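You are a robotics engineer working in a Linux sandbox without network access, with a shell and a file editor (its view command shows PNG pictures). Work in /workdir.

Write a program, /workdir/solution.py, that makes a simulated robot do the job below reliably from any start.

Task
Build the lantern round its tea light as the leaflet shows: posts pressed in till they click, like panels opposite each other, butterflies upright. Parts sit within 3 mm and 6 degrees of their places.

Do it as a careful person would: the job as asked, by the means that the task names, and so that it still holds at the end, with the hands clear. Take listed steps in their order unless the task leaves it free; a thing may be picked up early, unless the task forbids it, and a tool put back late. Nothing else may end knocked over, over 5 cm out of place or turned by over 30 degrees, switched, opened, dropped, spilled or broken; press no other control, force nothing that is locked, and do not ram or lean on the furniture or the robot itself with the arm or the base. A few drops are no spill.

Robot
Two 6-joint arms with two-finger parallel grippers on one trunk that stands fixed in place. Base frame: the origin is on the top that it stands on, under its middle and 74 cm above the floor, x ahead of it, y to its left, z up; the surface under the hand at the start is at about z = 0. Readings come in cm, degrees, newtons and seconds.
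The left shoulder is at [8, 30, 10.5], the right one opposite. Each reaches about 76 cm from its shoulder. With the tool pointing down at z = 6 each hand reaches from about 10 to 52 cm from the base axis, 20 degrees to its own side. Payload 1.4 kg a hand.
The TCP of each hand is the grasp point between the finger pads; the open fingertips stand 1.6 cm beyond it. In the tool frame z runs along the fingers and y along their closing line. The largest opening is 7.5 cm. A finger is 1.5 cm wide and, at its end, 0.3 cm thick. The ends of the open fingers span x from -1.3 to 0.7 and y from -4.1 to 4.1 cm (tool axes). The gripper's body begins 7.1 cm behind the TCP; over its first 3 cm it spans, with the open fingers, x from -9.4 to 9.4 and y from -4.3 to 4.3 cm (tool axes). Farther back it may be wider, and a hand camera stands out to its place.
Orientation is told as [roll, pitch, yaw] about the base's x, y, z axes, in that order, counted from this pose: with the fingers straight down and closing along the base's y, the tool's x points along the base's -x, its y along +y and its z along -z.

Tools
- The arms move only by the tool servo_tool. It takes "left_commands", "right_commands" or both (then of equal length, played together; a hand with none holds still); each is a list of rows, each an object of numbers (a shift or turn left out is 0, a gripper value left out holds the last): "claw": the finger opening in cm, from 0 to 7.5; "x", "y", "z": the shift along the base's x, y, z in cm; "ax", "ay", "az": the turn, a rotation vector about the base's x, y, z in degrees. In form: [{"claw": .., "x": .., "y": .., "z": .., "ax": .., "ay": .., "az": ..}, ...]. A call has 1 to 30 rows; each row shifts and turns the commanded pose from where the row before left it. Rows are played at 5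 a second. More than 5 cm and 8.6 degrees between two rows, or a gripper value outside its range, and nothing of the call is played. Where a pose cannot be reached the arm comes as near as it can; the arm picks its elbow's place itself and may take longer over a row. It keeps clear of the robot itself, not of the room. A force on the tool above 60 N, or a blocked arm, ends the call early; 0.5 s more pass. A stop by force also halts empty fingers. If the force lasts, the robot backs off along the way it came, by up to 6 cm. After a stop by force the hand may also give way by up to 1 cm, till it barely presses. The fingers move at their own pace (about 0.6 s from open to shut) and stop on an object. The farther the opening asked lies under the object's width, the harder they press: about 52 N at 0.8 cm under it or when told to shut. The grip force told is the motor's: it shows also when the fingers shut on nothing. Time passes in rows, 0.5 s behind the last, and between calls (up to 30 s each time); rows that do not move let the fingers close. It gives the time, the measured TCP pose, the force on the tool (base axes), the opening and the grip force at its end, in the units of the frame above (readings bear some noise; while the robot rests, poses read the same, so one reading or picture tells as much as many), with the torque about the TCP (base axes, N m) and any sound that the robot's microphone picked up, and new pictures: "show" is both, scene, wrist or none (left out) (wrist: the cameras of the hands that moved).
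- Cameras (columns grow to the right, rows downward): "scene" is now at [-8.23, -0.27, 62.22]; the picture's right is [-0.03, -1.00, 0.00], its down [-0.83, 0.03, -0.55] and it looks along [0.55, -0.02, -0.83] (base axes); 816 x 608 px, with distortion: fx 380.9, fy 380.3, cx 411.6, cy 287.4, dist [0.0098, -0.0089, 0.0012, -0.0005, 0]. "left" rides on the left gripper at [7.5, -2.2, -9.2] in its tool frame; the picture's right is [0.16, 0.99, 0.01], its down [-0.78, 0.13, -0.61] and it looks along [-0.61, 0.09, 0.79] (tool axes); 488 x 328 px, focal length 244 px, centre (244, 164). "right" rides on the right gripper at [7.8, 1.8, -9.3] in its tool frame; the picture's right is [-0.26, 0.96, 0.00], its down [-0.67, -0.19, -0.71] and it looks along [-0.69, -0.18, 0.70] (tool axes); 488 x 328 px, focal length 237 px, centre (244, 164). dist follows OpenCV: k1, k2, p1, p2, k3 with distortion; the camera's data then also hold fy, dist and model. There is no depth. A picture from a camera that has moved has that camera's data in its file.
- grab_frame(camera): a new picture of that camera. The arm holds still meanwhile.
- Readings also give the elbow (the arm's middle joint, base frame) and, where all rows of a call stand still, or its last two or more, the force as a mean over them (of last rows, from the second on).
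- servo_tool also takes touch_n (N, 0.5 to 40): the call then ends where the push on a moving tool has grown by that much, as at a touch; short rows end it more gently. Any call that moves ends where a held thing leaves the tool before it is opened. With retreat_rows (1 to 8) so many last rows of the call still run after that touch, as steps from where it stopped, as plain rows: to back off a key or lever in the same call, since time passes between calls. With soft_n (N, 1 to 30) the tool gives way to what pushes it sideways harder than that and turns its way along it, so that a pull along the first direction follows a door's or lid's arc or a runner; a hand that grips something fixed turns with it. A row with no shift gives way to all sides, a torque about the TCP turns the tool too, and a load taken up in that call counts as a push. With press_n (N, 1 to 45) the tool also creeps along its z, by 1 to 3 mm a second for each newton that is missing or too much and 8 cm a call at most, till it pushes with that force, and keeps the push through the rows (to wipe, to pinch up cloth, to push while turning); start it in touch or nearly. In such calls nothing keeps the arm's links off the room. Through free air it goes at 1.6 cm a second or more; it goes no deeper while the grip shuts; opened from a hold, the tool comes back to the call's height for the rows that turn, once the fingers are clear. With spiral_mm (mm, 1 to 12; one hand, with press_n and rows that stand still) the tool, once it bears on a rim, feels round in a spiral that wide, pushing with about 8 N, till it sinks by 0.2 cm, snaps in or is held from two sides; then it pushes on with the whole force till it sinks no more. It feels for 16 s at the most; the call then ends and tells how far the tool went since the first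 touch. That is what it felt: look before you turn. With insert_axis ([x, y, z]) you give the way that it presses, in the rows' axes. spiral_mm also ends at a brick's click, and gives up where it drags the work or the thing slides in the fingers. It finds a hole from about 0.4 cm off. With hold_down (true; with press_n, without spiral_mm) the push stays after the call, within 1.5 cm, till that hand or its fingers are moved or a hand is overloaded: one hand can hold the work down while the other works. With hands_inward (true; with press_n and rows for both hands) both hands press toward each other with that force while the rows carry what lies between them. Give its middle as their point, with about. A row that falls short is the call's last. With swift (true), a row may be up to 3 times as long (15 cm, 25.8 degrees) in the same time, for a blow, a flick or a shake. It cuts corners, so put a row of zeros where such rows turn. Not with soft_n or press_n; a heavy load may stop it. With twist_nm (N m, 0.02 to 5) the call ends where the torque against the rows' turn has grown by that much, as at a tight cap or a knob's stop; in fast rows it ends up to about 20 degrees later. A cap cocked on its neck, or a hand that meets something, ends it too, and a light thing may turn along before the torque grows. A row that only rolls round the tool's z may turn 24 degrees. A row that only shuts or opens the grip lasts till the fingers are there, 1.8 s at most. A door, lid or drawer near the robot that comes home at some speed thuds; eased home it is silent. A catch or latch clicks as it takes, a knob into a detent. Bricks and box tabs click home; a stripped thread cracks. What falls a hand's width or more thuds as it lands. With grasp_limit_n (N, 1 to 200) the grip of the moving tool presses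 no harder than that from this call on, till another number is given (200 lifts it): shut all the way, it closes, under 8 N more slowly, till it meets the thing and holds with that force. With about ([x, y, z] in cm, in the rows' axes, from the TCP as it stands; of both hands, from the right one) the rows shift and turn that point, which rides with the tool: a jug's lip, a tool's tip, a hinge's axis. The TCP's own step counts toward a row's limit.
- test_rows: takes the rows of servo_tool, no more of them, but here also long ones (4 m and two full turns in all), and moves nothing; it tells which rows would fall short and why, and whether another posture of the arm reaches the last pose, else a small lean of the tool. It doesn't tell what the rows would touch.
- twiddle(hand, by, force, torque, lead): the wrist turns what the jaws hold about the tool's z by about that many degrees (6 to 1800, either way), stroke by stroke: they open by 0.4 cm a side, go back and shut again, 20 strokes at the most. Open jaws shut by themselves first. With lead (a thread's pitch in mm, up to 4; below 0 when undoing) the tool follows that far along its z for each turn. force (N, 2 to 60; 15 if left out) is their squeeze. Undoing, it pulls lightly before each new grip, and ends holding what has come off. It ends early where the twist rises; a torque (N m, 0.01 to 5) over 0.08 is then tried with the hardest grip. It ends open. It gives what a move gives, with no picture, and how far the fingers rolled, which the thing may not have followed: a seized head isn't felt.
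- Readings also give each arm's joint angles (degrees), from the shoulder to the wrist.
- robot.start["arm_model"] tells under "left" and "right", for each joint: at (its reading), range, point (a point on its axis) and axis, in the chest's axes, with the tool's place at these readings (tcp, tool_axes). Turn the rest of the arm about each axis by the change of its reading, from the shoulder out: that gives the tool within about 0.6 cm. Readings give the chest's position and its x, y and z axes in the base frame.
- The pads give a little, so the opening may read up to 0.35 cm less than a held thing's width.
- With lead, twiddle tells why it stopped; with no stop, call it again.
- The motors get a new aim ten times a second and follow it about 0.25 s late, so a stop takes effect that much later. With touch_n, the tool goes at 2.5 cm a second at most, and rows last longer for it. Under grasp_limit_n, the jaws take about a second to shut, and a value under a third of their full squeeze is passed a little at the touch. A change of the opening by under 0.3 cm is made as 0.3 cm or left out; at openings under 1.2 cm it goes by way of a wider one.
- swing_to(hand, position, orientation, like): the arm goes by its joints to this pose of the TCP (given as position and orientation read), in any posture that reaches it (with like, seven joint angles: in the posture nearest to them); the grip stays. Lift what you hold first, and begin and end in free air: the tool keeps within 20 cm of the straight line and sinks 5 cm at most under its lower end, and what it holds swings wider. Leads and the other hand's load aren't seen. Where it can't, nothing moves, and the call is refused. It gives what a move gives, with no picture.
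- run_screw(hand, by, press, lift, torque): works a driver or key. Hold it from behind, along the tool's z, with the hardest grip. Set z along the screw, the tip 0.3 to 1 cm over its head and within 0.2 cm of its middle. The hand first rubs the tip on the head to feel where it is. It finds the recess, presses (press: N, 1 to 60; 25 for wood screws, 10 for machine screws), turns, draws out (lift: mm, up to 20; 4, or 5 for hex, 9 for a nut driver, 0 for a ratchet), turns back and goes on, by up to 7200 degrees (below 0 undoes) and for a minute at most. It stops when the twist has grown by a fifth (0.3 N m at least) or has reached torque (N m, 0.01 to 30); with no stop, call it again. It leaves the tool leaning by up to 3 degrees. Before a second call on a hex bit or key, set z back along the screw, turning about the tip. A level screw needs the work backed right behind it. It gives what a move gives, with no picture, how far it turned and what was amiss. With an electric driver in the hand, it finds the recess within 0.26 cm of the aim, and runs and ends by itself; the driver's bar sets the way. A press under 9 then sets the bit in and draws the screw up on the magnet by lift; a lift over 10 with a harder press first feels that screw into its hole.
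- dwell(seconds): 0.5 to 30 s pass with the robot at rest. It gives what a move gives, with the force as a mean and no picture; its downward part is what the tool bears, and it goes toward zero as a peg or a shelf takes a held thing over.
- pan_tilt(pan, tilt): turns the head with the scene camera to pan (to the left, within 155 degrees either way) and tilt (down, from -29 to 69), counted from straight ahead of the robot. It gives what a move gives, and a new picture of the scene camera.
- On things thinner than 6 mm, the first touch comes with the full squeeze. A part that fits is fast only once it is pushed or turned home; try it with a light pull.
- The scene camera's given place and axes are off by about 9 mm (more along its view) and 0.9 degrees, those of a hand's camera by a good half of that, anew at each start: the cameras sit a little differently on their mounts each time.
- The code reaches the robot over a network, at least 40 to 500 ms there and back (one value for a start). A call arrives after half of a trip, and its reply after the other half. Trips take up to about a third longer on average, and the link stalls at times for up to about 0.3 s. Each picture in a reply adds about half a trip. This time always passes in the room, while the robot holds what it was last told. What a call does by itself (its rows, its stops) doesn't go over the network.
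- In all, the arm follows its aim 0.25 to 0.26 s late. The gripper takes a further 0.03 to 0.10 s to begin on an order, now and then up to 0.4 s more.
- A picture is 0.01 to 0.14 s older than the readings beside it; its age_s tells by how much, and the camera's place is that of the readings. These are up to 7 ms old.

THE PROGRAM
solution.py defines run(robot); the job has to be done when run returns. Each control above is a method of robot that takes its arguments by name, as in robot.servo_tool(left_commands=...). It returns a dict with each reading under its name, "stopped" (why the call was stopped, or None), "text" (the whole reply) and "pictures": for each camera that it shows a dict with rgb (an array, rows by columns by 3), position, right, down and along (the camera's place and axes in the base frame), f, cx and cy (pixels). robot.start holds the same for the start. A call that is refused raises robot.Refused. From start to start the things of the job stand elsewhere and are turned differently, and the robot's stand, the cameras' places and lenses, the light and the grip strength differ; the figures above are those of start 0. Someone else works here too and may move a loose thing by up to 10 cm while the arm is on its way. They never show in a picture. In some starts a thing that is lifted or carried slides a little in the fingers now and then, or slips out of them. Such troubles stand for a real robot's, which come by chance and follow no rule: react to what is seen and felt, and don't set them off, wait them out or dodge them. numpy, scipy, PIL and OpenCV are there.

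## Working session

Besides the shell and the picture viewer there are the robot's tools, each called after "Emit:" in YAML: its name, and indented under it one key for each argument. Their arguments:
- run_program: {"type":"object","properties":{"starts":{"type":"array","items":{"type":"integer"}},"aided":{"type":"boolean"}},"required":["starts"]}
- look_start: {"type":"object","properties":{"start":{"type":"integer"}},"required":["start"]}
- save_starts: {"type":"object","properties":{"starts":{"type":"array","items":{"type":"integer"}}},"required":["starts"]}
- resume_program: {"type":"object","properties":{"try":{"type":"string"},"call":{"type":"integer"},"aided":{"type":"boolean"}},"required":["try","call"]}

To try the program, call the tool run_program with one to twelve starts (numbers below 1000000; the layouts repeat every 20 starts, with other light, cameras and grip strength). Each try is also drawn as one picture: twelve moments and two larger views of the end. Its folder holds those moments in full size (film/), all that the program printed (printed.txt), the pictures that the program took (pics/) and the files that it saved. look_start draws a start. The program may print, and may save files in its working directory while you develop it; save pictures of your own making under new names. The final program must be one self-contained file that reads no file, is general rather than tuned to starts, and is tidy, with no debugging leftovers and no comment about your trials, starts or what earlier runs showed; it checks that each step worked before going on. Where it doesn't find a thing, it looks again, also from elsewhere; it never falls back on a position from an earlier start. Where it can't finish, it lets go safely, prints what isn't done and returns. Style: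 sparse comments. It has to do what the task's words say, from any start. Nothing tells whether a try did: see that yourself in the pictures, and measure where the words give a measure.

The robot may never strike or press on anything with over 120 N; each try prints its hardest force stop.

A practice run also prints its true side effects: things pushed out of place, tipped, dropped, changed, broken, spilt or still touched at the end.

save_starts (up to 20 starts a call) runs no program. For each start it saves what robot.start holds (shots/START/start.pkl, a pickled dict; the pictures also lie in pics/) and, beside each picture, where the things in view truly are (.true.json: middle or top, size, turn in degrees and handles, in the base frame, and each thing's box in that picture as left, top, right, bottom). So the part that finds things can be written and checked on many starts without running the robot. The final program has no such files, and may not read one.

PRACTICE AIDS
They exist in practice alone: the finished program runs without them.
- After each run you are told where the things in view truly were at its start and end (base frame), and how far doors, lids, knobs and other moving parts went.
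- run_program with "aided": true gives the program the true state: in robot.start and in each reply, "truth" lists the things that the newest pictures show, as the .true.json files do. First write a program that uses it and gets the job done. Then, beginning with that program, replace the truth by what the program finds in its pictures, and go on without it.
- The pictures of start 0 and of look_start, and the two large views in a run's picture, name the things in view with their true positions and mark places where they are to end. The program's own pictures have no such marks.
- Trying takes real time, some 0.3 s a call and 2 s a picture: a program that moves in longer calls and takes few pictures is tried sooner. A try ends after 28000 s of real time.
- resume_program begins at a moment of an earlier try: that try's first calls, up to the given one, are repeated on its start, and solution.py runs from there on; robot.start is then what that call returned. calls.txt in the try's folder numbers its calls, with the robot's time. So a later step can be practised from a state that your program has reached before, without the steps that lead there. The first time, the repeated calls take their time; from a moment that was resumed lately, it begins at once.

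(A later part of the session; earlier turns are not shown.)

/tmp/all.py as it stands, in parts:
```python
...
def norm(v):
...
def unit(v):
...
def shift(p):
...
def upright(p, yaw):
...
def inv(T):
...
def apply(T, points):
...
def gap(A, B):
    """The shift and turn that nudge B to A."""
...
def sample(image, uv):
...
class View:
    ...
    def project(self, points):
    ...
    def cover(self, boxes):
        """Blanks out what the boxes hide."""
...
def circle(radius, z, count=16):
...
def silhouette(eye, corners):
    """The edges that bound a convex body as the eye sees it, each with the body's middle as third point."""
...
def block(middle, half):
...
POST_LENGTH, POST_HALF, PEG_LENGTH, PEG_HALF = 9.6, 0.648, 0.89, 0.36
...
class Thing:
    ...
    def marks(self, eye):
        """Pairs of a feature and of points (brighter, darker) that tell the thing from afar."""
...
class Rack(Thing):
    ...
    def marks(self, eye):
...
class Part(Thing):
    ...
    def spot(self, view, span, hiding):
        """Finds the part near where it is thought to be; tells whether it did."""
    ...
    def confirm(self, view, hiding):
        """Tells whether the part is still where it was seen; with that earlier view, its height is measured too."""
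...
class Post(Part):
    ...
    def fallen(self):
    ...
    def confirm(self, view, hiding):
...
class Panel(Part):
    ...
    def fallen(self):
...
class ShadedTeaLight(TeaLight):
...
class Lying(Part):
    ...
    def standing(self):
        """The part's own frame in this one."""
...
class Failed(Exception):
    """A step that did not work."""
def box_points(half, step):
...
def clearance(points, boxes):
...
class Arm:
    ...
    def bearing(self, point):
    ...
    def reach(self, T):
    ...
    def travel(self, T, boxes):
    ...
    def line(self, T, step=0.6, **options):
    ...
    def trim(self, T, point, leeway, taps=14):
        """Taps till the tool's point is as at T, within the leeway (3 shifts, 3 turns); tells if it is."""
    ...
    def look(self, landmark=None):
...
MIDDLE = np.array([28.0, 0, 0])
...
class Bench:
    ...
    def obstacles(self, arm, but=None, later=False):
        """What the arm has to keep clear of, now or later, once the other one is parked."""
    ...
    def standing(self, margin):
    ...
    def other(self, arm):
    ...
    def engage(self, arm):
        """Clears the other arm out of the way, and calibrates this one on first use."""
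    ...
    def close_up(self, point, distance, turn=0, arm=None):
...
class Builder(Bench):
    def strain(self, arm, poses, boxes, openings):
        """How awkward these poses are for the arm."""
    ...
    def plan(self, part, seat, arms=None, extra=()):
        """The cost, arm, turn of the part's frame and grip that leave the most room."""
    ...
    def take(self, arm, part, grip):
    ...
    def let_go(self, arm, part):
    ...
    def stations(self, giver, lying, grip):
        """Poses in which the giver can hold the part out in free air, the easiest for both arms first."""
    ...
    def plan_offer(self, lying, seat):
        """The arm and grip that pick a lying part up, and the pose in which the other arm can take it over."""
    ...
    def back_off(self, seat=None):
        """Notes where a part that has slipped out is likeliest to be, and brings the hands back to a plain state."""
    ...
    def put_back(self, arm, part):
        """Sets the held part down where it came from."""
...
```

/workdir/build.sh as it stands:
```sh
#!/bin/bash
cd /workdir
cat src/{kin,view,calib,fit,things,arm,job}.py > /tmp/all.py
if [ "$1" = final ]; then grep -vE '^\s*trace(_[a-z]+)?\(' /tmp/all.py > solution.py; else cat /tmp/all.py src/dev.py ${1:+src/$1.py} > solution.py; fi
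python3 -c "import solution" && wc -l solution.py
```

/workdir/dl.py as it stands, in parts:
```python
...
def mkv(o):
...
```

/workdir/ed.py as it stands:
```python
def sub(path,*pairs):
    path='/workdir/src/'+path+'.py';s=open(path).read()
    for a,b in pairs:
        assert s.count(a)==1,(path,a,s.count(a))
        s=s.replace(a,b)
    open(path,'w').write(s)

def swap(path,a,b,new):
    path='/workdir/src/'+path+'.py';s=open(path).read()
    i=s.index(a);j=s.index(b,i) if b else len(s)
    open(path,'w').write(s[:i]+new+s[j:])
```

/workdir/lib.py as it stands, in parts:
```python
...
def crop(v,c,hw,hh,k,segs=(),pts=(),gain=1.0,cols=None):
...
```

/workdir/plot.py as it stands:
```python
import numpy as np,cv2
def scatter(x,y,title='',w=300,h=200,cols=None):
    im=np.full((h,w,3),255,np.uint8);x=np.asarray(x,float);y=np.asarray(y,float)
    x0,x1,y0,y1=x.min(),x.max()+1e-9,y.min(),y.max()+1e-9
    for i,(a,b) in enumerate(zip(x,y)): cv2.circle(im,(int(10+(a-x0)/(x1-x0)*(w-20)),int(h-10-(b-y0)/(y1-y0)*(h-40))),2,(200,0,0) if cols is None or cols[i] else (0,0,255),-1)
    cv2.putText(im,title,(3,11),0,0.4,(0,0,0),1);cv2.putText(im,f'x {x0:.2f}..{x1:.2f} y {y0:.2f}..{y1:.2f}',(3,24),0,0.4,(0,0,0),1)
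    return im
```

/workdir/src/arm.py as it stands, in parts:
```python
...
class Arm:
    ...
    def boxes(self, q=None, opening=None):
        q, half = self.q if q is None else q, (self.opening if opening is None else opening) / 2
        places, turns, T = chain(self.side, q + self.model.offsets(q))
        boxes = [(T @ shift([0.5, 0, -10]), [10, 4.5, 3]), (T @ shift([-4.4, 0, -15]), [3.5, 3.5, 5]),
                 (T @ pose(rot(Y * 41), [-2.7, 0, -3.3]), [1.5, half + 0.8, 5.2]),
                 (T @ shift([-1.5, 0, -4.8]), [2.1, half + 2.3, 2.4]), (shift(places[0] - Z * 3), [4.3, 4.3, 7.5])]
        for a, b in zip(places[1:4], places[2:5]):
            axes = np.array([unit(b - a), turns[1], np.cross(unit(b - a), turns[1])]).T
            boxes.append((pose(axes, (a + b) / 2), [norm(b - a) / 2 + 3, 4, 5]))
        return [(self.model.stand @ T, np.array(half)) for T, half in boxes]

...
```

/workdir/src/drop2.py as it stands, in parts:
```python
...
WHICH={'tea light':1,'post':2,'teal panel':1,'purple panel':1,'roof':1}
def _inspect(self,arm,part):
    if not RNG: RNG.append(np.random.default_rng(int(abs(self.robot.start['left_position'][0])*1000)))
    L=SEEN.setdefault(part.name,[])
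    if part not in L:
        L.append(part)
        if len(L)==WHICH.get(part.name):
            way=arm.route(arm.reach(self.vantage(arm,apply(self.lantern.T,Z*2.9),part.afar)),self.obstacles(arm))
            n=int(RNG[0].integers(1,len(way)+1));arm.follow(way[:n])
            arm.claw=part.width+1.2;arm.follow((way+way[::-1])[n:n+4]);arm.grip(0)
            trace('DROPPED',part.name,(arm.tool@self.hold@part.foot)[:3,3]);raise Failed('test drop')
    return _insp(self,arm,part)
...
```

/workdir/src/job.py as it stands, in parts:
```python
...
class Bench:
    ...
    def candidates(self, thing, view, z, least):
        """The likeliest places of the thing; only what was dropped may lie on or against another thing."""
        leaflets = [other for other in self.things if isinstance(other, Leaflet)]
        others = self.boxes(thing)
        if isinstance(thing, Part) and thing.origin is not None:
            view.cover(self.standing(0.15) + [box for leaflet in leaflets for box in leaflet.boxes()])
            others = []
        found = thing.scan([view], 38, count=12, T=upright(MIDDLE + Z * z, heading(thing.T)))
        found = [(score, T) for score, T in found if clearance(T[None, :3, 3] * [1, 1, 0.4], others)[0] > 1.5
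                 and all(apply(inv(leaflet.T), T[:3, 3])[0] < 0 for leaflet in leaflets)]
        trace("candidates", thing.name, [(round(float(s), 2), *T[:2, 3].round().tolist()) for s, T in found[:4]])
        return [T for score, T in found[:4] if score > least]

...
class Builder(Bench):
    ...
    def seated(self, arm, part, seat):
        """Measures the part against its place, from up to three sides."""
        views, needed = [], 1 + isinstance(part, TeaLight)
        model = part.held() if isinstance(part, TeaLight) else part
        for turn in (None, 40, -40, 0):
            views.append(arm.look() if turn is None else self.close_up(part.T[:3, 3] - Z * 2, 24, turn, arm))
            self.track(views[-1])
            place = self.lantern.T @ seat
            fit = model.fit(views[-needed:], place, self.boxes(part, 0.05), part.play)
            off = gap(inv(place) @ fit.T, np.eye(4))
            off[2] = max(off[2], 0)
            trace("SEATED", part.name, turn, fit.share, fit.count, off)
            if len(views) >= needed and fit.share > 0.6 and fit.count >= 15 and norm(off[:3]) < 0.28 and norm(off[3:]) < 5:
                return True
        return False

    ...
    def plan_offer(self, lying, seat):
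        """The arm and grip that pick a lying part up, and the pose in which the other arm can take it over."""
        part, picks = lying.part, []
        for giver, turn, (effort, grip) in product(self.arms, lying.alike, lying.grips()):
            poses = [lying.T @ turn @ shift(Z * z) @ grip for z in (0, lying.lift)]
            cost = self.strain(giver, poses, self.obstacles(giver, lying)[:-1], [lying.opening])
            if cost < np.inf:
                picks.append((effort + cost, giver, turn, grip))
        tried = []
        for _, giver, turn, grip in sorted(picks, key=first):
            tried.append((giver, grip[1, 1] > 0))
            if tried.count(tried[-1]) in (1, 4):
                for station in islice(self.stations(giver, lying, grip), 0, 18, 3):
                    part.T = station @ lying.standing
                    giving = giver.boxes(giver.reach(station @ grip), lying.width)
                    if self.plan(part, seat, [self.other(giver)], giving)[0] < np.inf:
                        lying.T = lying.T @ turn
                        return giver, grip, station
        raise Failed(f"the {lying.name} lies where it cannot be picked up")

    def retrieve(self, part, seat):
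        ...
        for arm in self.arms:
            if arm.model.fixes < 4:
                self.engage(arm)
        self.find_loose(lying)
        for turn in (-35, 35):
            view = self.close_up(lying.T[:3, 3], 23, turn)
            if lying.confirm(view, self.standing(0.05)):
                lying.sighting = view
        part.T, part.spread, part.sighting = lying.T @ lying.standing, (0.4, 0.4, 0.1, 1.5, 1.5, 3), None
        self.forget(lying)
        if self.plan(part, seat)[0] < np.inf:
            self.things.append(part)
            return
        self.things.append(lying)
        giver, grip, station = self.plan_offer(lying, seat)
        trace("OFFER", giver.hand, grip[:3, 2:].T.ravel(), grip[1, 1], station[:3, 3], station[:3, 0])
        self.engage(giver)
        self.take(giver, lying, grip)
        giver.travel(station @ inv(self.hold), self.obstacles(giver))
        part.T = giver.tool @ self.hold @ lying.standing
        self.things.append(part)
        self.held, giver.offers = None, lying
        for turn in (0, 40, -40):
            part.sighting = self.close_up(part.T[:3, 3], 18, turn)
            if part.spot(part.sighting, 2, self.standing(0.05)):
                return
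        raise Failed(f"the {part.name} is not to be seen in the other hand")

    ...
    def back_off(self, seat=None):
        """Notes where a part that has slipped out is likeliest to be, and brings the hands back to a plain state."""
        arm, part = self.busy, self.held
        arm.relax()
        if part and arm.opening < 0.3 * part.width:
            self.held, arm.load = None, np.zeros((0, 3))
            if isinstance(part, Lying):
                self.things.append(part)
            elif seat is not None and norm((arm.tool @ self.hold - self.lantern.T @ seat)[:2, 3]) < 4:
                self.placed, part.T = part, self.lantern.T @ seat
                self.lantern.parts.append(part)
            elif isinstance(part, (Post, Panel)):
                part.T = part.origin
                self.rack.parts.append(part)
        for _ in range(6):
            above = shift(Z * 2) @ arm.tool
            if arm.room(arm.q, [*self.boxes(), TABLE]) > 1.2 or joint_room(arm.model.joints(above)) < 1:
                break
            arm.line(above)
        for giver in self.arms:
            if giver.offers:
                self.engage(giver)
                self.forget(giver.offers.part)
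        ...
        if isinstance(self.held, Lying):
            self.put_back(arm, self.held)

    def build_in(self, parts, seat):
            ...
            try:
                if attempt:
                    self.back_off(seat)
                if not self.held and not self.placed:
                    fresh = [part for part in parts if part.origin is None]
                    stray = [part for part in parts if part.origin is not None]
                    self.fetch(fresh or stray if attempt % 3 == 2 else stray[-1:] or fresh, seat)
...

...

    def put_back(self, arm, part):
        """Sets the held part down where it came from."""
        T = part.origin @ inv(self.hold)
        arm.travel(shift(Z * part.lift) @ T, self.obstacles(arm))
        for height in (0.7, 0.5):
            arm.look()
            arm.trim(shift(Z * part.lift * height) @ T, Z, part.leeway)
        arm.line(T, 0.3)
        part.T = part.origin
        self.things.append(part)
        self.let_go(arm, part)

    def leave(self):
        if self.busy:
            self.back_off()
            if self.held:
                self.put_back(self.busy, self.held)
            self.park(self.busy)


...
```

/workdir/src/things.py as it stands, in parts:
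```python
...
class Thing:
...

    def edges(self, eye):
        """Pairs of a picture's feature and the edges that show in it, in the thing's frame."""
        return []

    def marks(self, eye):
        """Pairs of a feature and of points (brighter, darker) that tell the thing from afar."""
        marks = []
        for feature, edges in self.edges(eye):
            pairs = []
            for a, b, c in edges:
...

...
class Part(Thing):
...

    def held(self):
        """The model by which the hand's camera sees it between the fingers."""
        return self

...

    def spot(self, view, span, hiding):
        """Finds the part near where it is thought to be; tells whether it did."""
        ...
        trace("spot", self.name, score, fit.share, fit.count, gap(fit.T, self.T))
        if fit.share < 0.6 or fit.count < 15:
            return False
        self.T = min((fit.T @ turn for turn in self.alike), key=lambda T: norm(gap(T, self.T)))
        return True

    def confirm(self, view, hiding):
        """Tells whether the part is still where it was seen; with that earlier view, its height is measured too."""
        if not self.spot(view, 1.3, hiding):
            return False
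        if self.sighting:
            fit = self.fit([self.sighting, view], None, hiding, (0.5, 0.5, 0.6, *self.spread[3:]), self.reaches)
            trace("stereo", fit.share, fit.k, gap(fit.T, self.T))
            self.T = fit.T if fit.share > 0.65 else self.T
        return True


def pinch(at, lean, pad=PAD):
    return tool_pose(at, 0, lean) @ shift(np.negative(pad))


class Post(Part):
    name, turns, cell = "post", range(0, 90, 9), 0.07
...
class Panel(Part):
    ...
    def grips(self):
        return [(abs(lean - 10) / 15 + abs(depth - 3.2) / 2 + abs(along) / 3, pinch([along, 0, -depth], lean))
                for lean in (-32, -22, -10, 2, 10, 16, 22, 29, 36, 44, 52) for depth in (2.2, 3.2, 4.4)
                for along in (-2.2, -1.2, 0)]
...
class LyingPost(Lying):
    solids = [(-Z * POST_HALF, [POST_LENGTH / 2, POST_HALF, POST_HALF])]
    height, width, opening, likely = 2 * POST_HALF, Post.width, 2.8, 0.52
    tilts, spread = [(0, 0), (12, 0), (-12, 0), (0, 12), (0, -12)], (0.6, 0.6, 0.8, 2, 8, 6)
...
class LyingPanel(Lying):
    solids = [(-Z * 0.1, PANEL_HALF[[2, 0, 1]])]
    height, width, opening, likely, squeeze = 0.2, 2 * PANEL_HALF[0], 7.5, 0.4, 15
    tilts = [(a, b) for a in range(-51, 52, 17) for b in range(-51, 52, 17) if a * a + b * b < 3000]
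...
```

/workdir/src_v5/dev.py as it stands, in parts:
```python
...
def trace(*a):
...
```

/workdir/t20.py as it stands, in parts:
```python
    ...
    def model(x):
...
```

View /workdir/v/a.png

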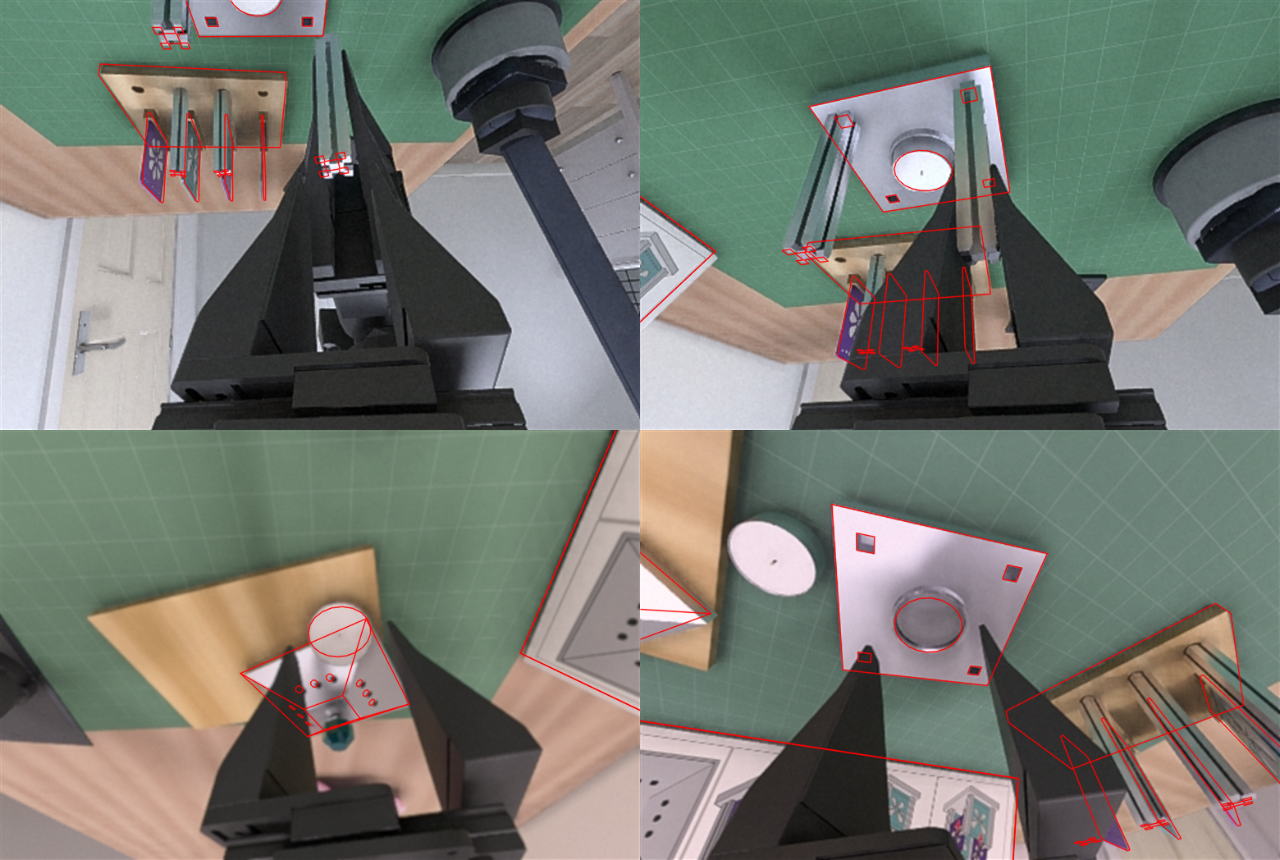

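```bash
cd /workdir && python3 - <<'EOF'
from ed import *
swap('things','''    def confirm(self, view, hiding):
        """Tells whether the part is still''','def pinch','''    def confirm(self, view, hiding):
        """Tells whether the part is still where it was seen; with that earlier view, its distance is measured too."""
        before = self.T[:3, 3]
        if not self.spot(view, 1.3, hiding):
            return False
        if self.sighting:
            ray = unit(self.T[:3, 3] - view.eye)
            slant, off = np.cross([ray, before - self.T[:3, 3]], unit(before - self.sighting.eye))
            crossing = shift(ray * (slant @ off) / (slant @ slant + 0.01)) @ self.T
            fit = self.fit([self.sighting, view], crossing, hiding, (0.5, 0.5, 0.6, *self.spread[3:]), self.reaches)
            trace("stereo", fit.share, norm(slant), gap(crossing, self.T)[:3], gap(fit.T, self.T))
            self.T, self.sighting = fit.T if fit.share > 0.65 else self.T, view
        return True


''')
sub('things',('(-32, -22, -10, 2, 10, 16, 22, 29, 36, 44, 52)','(2, 10, 16, 22, 29, 36, 44)'))
EOF
cat >> dl.py <<'EOF'
def things(o):
    out=[]
    for c,n,T,k,w in o['things']:
        t=Panel(T,k,n.split()[-2]) if 'Panel' in c else globals()[c.replace('Lying','')](T,k)
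        if 'Lying' in c: t=t.fallen();t.T=T
        t.whole=w;out.append(t)
    return out
def err(L,i,part):
    b=[t for o in L[:i+1] for t in o.get('truth') or [] if t['name'].endswith('base')][-1];lan=[t for t in L[i]['things'] if t[0]=='Lantern'][0]
    c=apply(part.T,-Z*part.height*part.k/2)-lan[2][:3,3]+np.r_[b['centre'][:2],b['foot_top_z'][0]]
    t=min(L[i]['truth'],key=lambda t:norm(c-t.get('centre',999)));return f"{c-t['centre']} {np.degrees(np.arccos(part.T[2,2])):.0f}/{t['tilt']}"
EOF
cat > t42.py <<'EOF'
from dl import *
import lib
for r,i in [a.split(':') for a in sys.argv[1:]]:
    i=int(i);L=pickle.load(open(f'runs/{r}/log.pkl','rb'));p=[t for t in things(L[i]) if t.whole==t.name and isinstance(t,(Post,Panel))][0]
    p.spread=(0.4,0.4,0.1,1.5,1.5,3);S=[];lib.trace=lambda *x:S.append(round(float(x[3 if x[0]=='spot' else 1]),2))
    print(r,p.name,'prior',err(L,i,p));p.sighting=mkv(L[i]);print(' ',p.spot(p.sighting,2,[]),err(L,i,p),S)
    for j in (i+1,i+2): S.clear();print(' ',p.confirm(mkv(L[j]),[]),err(L,j,p),S)
EOF
python3 t42.py 021_start3:50 021_start0:65 021_start0:115 021_start3:159 021_start3:189
cat > t43.py <<'EOF'
from dl import *
def ratio(v,T,k):
    a,b=(np.median(sample(v.pale,v.project(apply(T,circle(r,z)*k)))) for r,z in ((1.1,0),(3.3,-1.5)));return round(float(a/b),2)
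for r in sorted(glob.glob('runs/020_*'))+['runs/021_start7','runs/021_start0']:
    L=pickle.load(open(r+'/log.pkl','rb'));o=[]
    for l in open(r+'/out.txt'):
        if l.startswith('view'): i=int(l.split()[1])
        if l.startswith('SEATED tea'): lan=[t for t in things(L[i]) if isinstance(t,Lantern)][0];o.append(ratio(mkv(L[i]),lan.T@shift(Z*2.91*lan.k),lan.k))
    print(o,end=' ')
EOF
python3 t43.py
```

```text
021_start3 post prior [-0.32  0.57 -0.17] 21/15
  True [-0.07  0.7  -0.17] 20/15 [0.9]
  True [-0.13  0.3  -0.04] 17/15 [0.44, 0.94, 0.96]
  False [-0.03  0.    0.46] 17/16 [0.51, 0.15]
[1.28, 1.03, 0.91, 1.2] [0.96, 1.02, 1.2, 1.54] [1.15, 1.03, 1.0, 0.83] [0.94, 1.07, 1.01, 1.1] [0.82, 1.01, 1.08, 1.13] [1.06, 1.05, 1.07, 1.58] [0.86, 0.92, 1.16, 1.55] [1.17, 1.0] [0.88, 1.0, 0.99, 1.65] [0.81, 1.12, 1.03, 1.27] [0.93, 1.0, 1.09, 1.29] [1.0, 1.13, 1.21, 1.56] [0.72, 0.94, 0.93, 0.92] [1.39, 0.96, 0.99, 1.03, 1.4, 1.17, 1.02, 1.01, 1.2, 1.0] Traceback (most recent call last):
  File "/workdir/t42.py", line 4, in <module>
    i=int(i);L=pickle.load(open(f'runs/{r}/log.pkl','rb'));p=[t for t in things(L[i]) if t.whole==t.name and isinstance(t,(Post,Panel))][0]
                                                             ~~~~~~~~~~~~~~~~~~~~~~~~~~~~~~~~~~~~~~~~~~~~~~~~~~~~~~~~~~~~~~~~~~~~~~~~~~~^^^
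IndexError: list index out of range
```

```bash
cd /workdir && python3 - <<'EOF'
from ed import *
sub('things',('''    def edges(self, eye):
        return [("blue", self.TOP)]
''','''    def edges(self, eye):
        return [("blue", self.TOP)] + self.flanks(eye) * bool(self.sighting)

    def flanks(self, eye):
        edges = silhouette(eye, block(-Z * 3.5, [POST_HALF, POST_HALF, 3.5]))
        return [("colour", edges[edges[:, 0, 2] != edges[:, 1, 2]])]
'''),('''    def edges(self, eye):
        edges = silhouette(eye, block(-Z * 3.5, [POST_HALF, POST_HALF, 3.5]))
        return [("colour", edges[edges[:, 0, 2] != edges[:, 1, 2]])]
''','''    def edges(self, eye):
        return self.flanks(eye)
'''))
EOF
grep -B1 "^PLAN" runs/021_start{0,3}/out.txt >/dev/null; for s in 0 3; do awk '/^view/{v=$2} /^OFFER/{f=1} f&&/^PLAN/{printf "%s ", v; f=0}' runs/021_start$s/out.txt; done; echo
sed -i 's/(0.4,0.4,0.1,1.5,1.5,3)/(0.5,0.5,0.2,4,4,4)/; s/for j in (i+1,i+2)/for j in (i+1,i+2)/' t42.py
python3 t42.py $(for s in 0 3; do awk -v s=$s '/^view/{v=$2} /^OFFER/{f=1} f&&/^PLAN/{printf "021_start%s:%s ", s, v; f=0}' runs/021_start$s/out.txt; done)
python3 - <<'EOF'
from dl import *
ims=[]
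for r,I in (('021_start7',(14,15,16,17,18,20)),('020_start64',(16,17)),('020_start69',(18,19)),('021_start0',(13,16))):
    L=pickle.load(open(f'runs/{r}/log.pkl','rb'))
    for i in I:
        lan=[t for t in things(L[i]) if isinstance(t,Lantern)][0];v=mkv(L[i]);c=apply(lan.T,Z*2.4);w=v.f*4/norm(c-v.eye);ims.append(cv2.resize(crop(v,v.project(c),w,w,3),(170,170)))
cv2.imwrite('v/a.png',np.vstack([np.hstack(ims[:6]),np.hstack(ims[6:])]))
EOF
```

```text
66 115 50 159 189 
021_start0 post prior [ 0.15  0.21 -0.05] 21/24Traceback (most recent call last):
  File "/workdir/t42.py", line 6, in <module>
    print(r,p.name,'prior',err(L,i,p));p.sighting=mkv(L[i]);print(' ',p.spot(p.sighting,2,[]),err(L,i,p),S)
                                                                      ~~~~~~^^^^^^^^^^^^^^^^^
  File "<string>", line 826, in spot
  File "<string>", line 691, in scan
  File "<string>", line 684, in patch
ValueError: operands could not be broadcast together with shapes (149,149) (149,149,3) () 
```

View /workdir/v/a.png

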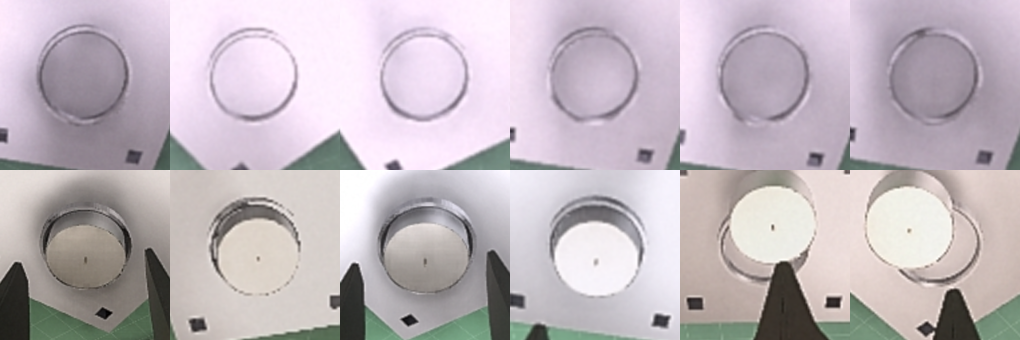

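```bash
cd /workdir && python3 - <<'EOF'
from ed import *
sub('things',('''    def flanks(self, eye):
        edges = sil''','''    def marks(self, eye):
        return super().marks(eye)[:1]

    def flanks(self, eye):
        edges = sil'''))
EOF
python3 t42.py 021_start0:66 021_start0:115 021_start3:50 021_start3:159 021_start3:189
cat > t43.py <<'EOF'
from dl import *
def wick(v,T):
    l=sample(v.light,v.project(apply(T,box_points([.45,.45,0],.06))));return int(100*(np.median(l)-l.min()))
for r in sorted(glob.glob('runs/020_*')+glob.glob('runs/018_*'))+['runs/021_start7']:
    L=pickle.load(open(r+'/log.pkl','rb'));o=[]
    for l in open(r+'/out.txt'):
        if l.startswith('view'): i=int(l.split()[1])
        if l.startswith(('SEATED tea ','spot tea ')) and i+1<len(L): o+=[wick(mkv(L[i]),t.T) for t in things(L[i+1]) if isinstance(t,TeaLight)]
    print(*o,end=' | ')
EOF
python3 t43.py
```

```text
021_start0 post prior [ 0.15  0.21 -0.05] 21/24
  True [-0.13 -0.06  0.03] 22/24 [0.94]
  True [-0.09  0.01  0.04] 23/24 [0.76, 0.89, 0.9]
  True [0.11 0.17 0.05] 25/24 [0.77, 0.87, 0.89]
021_start0 teal panel prior [ 0.01 -0.16  0.08] 41/42
  True [-0.13  0.    0.07] 42/42 [0.73]
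  True [-0.04  0.17 -0.08] 42/42 [0.64, 0.7]
  True [ 0.01  0.11 -0.05] 42/42 [0.65, 0.64]
021_start3 post prior [-0.32  0.57 -0.17] 21/15
  False [-0.32  0.57 -0.17] 21/15 [0.53]
  True [-0.04  0.12 -0.1 ] 15/15 [0.52, 0.87, 0.81]
  True [ 0.06 -0.18  0.4 ] 15/16 [0.69, 0.55]
021_start3 teal panel prior [ 0.05 -0.18 -0.27] 21/21
  True [ 0.05 -0.2  -0.21] 21/21 [0.8]
  True [-0.08 -0.31 -0.02] 21/21 [0.91, 0.86]
  True [-0.07 -0.3  -0.05] 21/21 [0.68, 0.79]
021_start3 purple panel prior [ 0.42  0.26 -0.04] 21/160
  True [0.37 0.16 0.01] 20/160 [0.9]
  True [0.37 0.15 0.03] 20/160 [0.94, 0.93]
  True [ 0.49  0.15 -0.07] 20/160 [0.84, 0.88]
20 26 35 15 | 23 44 44 22 | 21 38 45 19 | 12 24 22 16 | 50 66 27 33 | 16 41 35 12 | 14 1 14 38 30 16 | 16 24 27 26 | 19 30 26 18 | 5 12 12 35 24 14 | 19 27 34 9 | 22 43 37 20 | 14 17 37 14 | 18 52 38 18 | 12 26 14 14 | 28 21 40 17 | 17 27 28 14 | 1 22 29 18 | 18 25 30 11 | 25 39 27 18 | 14 16 36 17 | 15 31 29 17 | 18 16 20 17 | 27 29 35 25 | 10 23 3 4 1 3 1 7 2 2 2 1 2 | 
```

```bash
cd /workdir && python3 - <<'EOF'
from ed import *
sub('things',
('''        if fit.share < 0.6 or fit.count < 15:
            return False
        self.T = min(''','''        if not self.convinces(fit, view):
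            return False
        self.T = min('''),
('''    def spot(self, view, span, hiding):''','''    def convinces(self, fit, view):
        return fit.share > 0.6 and fit.count >= 15

    def spot(self, view, span, hiding):'''),
('''    def held(self):
        return ShadedTeaLight(self.T, self.k)
''','''    def convinces(self, fit, view):
        """The dark wick tells it from the empty ring on the base."""
        middle = sample(view.light, view.project(apply(fit.T, box_points([0.45, 0.45, 0], 0.06))))
        return super().convinces(fit, view) and np.median(middle) - middle.min() > 0.06

    def held(self):
        return ShadedTeaLight(self.T, self.k)
'''))
sub('arm',('return [(self.model.stand @ T, np.array(half)) for T, half in boxes]','return [(self.model.stand @ T, np.add(half, 0.5)) for T, half in boxes]'))
sub('job',
('''            if len(views) >= needed and fit.share > 0.6 and fit.count >= 15 and norm''','''            if len(views) >= needed and part.convinces(fit, views[-1]) and norm'''),
('''        others = self.boxes(thing)
        if isinstance(thing, Part) and thing.origin is not None:
            view.cover(self.standing(0.15) + [box for leaflet in leaflets for box in leaflet.boxes()])
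            others = []
''','''        others = self.boxes(thing)
        if isinstance(thing, Part) and thing.origin is not None:
            view.cover(self.standing(0.15) + [box for leaflet in leaflets for box in leaflet.boxes()])
            others, least = [], 0.9 * least
'''),
('(0.4, 0.4, 0.1, 1.5, 1.5, 3), None','(0.5, 0.5, 0.2, 4, 4, 4), None'),
('''            part.sighting = self.close_up(part.T[:3, 3], 18, turn)
            if part.spot(part.sighting, 2, self.standing(0.05)):
                return
''','''            view = self.close_up(part.T[:3, 3], 18, turn)
            if part.spot(view, 2, self.standing(0.05)):
                part.sighting = view
                return
'''),
('''        tried = []
        for _, giver, turn, grip in sorted(picks, key=first):
            tried.append((giver, grip[1, 1] > 0))
            if tried.count(tried[-1]) in (1, 4):
                for station in islice(self.stations(giver, lying, grip), 0, 18, 3):
                    part.T = station @ lying.standing
                    giving = giver.boxes(giver.reach(station @ grip), lying.width)
                    if self.plan(part, seat, [self.other(giver)], giving)[0] < np.inf:
                        lying.T = lying.T @ turn
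                        return giver, grip, station
        raise Failed(f"the {lying.name} lies where it cannot be picked up")
''','''        tried, best = [], (np.inf,)
        for cost, giver, turn, grip in sorted(picks, key=first):
            tried.append((giver, grip[1, 1] > 0))
            if tried.count(tried[-1]) in (1, 3, 6) and cost + 4 < best[0]:
                for station in islice(self.stations(giver, lying, grip), 0, 18, 3):
                    part.T = station @ lying.standing
                    giving = giver.boxes(giver.reach(station @ grip), lying.width)
                    taking = self.plan(part, seat, [self.other(giver)], giving)[0]
                    best = min(best, (cost + taking, giver, turn, grip, station), key=first)
        if len(best) == 1:
            raise Failed(f"the {lying.name} lies where it cannot be picked up")
        return best[1:]
'''),
('''        giver, grip, station = self.plan_offer(lying, seat)
''','''        giver, turn, grip, station = self.plan_offer(lying, seat)
        lying.T = lying.T @ turn
'''),
('''"""The arm and grip that pick a lying part up, and the pose in which the other arm can take it over."""''','''"""The arm, turn and grip that pick a lying part up, and the pose in which the other arm can take it over."""'''),
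('''trace("OFFER", giver.hand, grip[:3, 2:].T.ravel(), grip[1, 1], station[:3, 3], station[:3, 0])''','''trace("OFFER", giver.hand, round(grip[1, 1]), round(np.degrees(np.arcsin(grip[0, 2]))), station[:3, 3], round(np.degrees(np.arcsin(station[2, 0]))))'''),
('''                    self.back_off(seat)
''','''                    self.back_off(seat)
                if self.held and attempt % 4 == 3:
                    self.put_back(self.busy, self.held)
'''))
swap('job','    def put_back','    def leave','''    def put_back(self, arm, part):
        """Sets the held part down where it came from, or else on a free spot."""
        grip, boxes = inv(self.hold), self.obstacles(arm)[:-1]
        spots = [MIDDLE + [x, y * arm.side, part.height + 0.1] for x in (-10, -4, 4) for y in range(0, 36, 6)]
        places = [upright(spot, arm.bearing(spot)) for spot in spots if clearance(spot[None] * [1, 1, 0], boxes)[0] > 6]
        for part.T in (part.origin, *places):
            if self.strain(arm, [part.T @ grip, shift(Z * part.lift) @ part.T @ grip], boxes, [part.opening]) < np.inf:
                break
        arm.travel(shift(Z * part.lift) @ part.T @ grip, self.obstacles(arm))
        for height in (0.7, 0.5):
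            arm.look()
            arm.trim(shift(Z * part.lift * height) @ part.T @ grip, (self.hold @ part.foot)[:3, 3], part.leeway)
        arm.line(part.T @ grip, 0.3)
        (self.rack.parts if isinstance(part, (Post, Panel)) else self.things).append(part)
        self.let_go(arm, part)

''')
sub('things',('Post.width, 2.8, 0.52','Post.width, 2.8, 0.58'),('7.5, 0.4, 15','7.5, 0.45, 15'))
EOF
time python3 t41.py 6
```

```text
multiprocessing.pool.RemoteTraceback: 
"""
Traceback (most recent call last):
  File "/workdir/t41.py", line 15, in one
    try: g,grip,st=b.plan_offer(L,seat);o+=f"{g.hand[0]}{int(grip[1,1])} {np.degrees(np.arcsin(grip[0,2])):.0f} {st[:3,3]} {np.degrees(np.arcsin(st[2,0])):.0f}"
         ^^^^^^^^^
ValueError: too many values to unpack (expected 3)
"""

The above exception was the direct cause of the following exception:

Traceback (most recent call last):
  File "/workdir/t41.py", line 20, in <module>
    R=Pool(2).map(one,[(s,n) for s in SHOTS if s<20 for n in range(int(sys.argv[1]))],1)
ValueError: too many values to unpack (expected 3)

real	4m17.582s
user	8m18.768s
sys	0m1.281s
```

```bash
cd /workdir && sed -i 's/try: g,grip,st=/try: g,_,grip,st=/' t41.py && time python3 t41.py 6
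```

```text
0 teal [17.  7.] 94: FAIL l:pick1,put1 r:pick0,put1 5s
1 teal [ 2. 10.] 173: FAIL l:pick0,put1 r:pick0,put1 1s
3 purp [ 4. 14.] 75: FAIL l:pick0,put1 r:pick0,put1 1s
5 teal [25. -2.] 96: FAIL l:pick1,put1 r:pick1,put1 9s
7 purp [ 20. -13.] 62: FAIL l:pick0,put1 r:pick1,put1 6s
8 post [ 7. -9.] -7: FAIL l:pick1,put1 r:pick1,put1 3s
8 purp [29. -6.] -14: FAIL l:pick0,put1 r:pick0,put1 1s
8 post [ 10. -20.] 101: FAIL l:pick0,put1 r:pick0,put1 0s
8 teal [ 29. -17.] 40: FAIL l:pick1,put0 r:pick1,put1 10s
8 teal [ 3. 20.] -123: FAIL l:pick0,put1 r:pick0,put1 0s
9 purp [37. -7.] -17: FAIL l:pick0,put1 r:pick1,put1 6s
9 teal [ 29. -18.] 177: FAIL l:pick0,put1 r:pick0,put1 0s
11 post [21.  4.] -18: FAIL l:pick1,put1 r:pick1,put1 5s
11 teal [ 8. 31.] 76: FAIL l:pick0,put1 r:pick0,put1 0s
12 teal [ 13. -15.] -160: FAIL l:pick1,put1 r:pick1,put1 18s
13 teal [19.  7.] 95: FAIL l:pick1,put1 r:pick1,put1 13s
15 post [36. -4.] 115: FAIL l:pick0,put1 r:pick0,put1 0s
16 purp [48. 16.] 24: FAIL l:pick1,put1 r:pick0,put0 15s
17 purp [46. 22.] -81: FAIL l:pick1,put1 r:pick0,put1 19s
19 114
real	4m16.602s
user	8m16.719s
sys	0m1.012s
```

```bash
cd /workdir && python3 - <<'EOF'
from ed import *
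sub('job',
('''        tried, best = [], (np.inf,)
''','''        if not picks:
            raise Failed(f"the {lying.name} lies where it cannot be picked up")
        tried, best = [], (np.inf, *min(picks, key=first)[1:], None)
'''),
('''        if len(best) == 1:
            raise Failed(f"the {lying.name} lies where it cannot be picked up")
        return best[1:]''','''        return best[1:]'''),
('and the pose in which the other arm can take it over."""','and its pose for the hand-over, if there is one."""'),
('''        trace("OFFER", giver.hand, round(grip[1, 1]), round(np.degrees(np.arcsin(grip[0, 2]))), station[:3, 3], round(np.degrees(np.arcsin(station[2, 0]))))
        self.engage(giver)
        self.take(giver, lying, grip)
''','''        self.engage(giver)
        self.take(giver, lying, grip)
        if station is None:
            self.set_down(giver, lying)
            raise Failed(f"the {lying.name} could not be handed over as it lay")
        trace("OFFER", giver.hand, round(grip[1, 1]), round(np.degrees(np.arcsin(grip[0, 2]))), station[:3, 3], round(np.degrees(np.arcsin(station[2, 0]))))
'''),
('''            self.put_back(arm, self.held)''','''            self.set_down(arm, self.held)'''),
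('''                    self.put_back(self.busy, self.held)
                if not''','''                    self.set_down(self.busy, self.held, self.held.origin)
                if not'''),
('''                self.put_back(self.busy, self.held)
            self.park''','''                self.set_down(self.busy, self.held, self.held.origin)
            self.park'''),
('''    def put_back(self, arm, part):
        """Sets the held part down where it came from, or else on a free spot."""''','''    def set_down(self, arm, part, *places):
        """Sets the held part down at one of the places, or else on a free spot."""'''),
('''        places = [upright(spot, arm.bearing(spot)) for spot in spots if clearance(spot[None] * [1, 1, 0], boxes)[0] > 6]
        for part.T in (part.origin, *places):
''','''        free = [upright(spot, arm.bearing(spot) + turn) for spot in spots for turn in (0, 80, -80)
                if clearance(spot[None] * [1, 1, 0], boxes)[0] > 7]
        for part.T in (*places, *free):
'''),
('for x in (-10, -4, 4) for y in range(0, 36, 6)]','for y in range(-6, 36, 6) for x in (-12, -6, 2, 10)]'))
s=open('src/drop2.py').read()
s=s.replace("if len(L)==WHICH.get(part.name):","if len(L)==WHICH.get(part.name) and (part.name!='tea light' or RNG[0].random()<0.4):")
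open('src/drop2.py','w').write(s)
EOF
./build.sh drop2
```

```text
2159 solution.py
```

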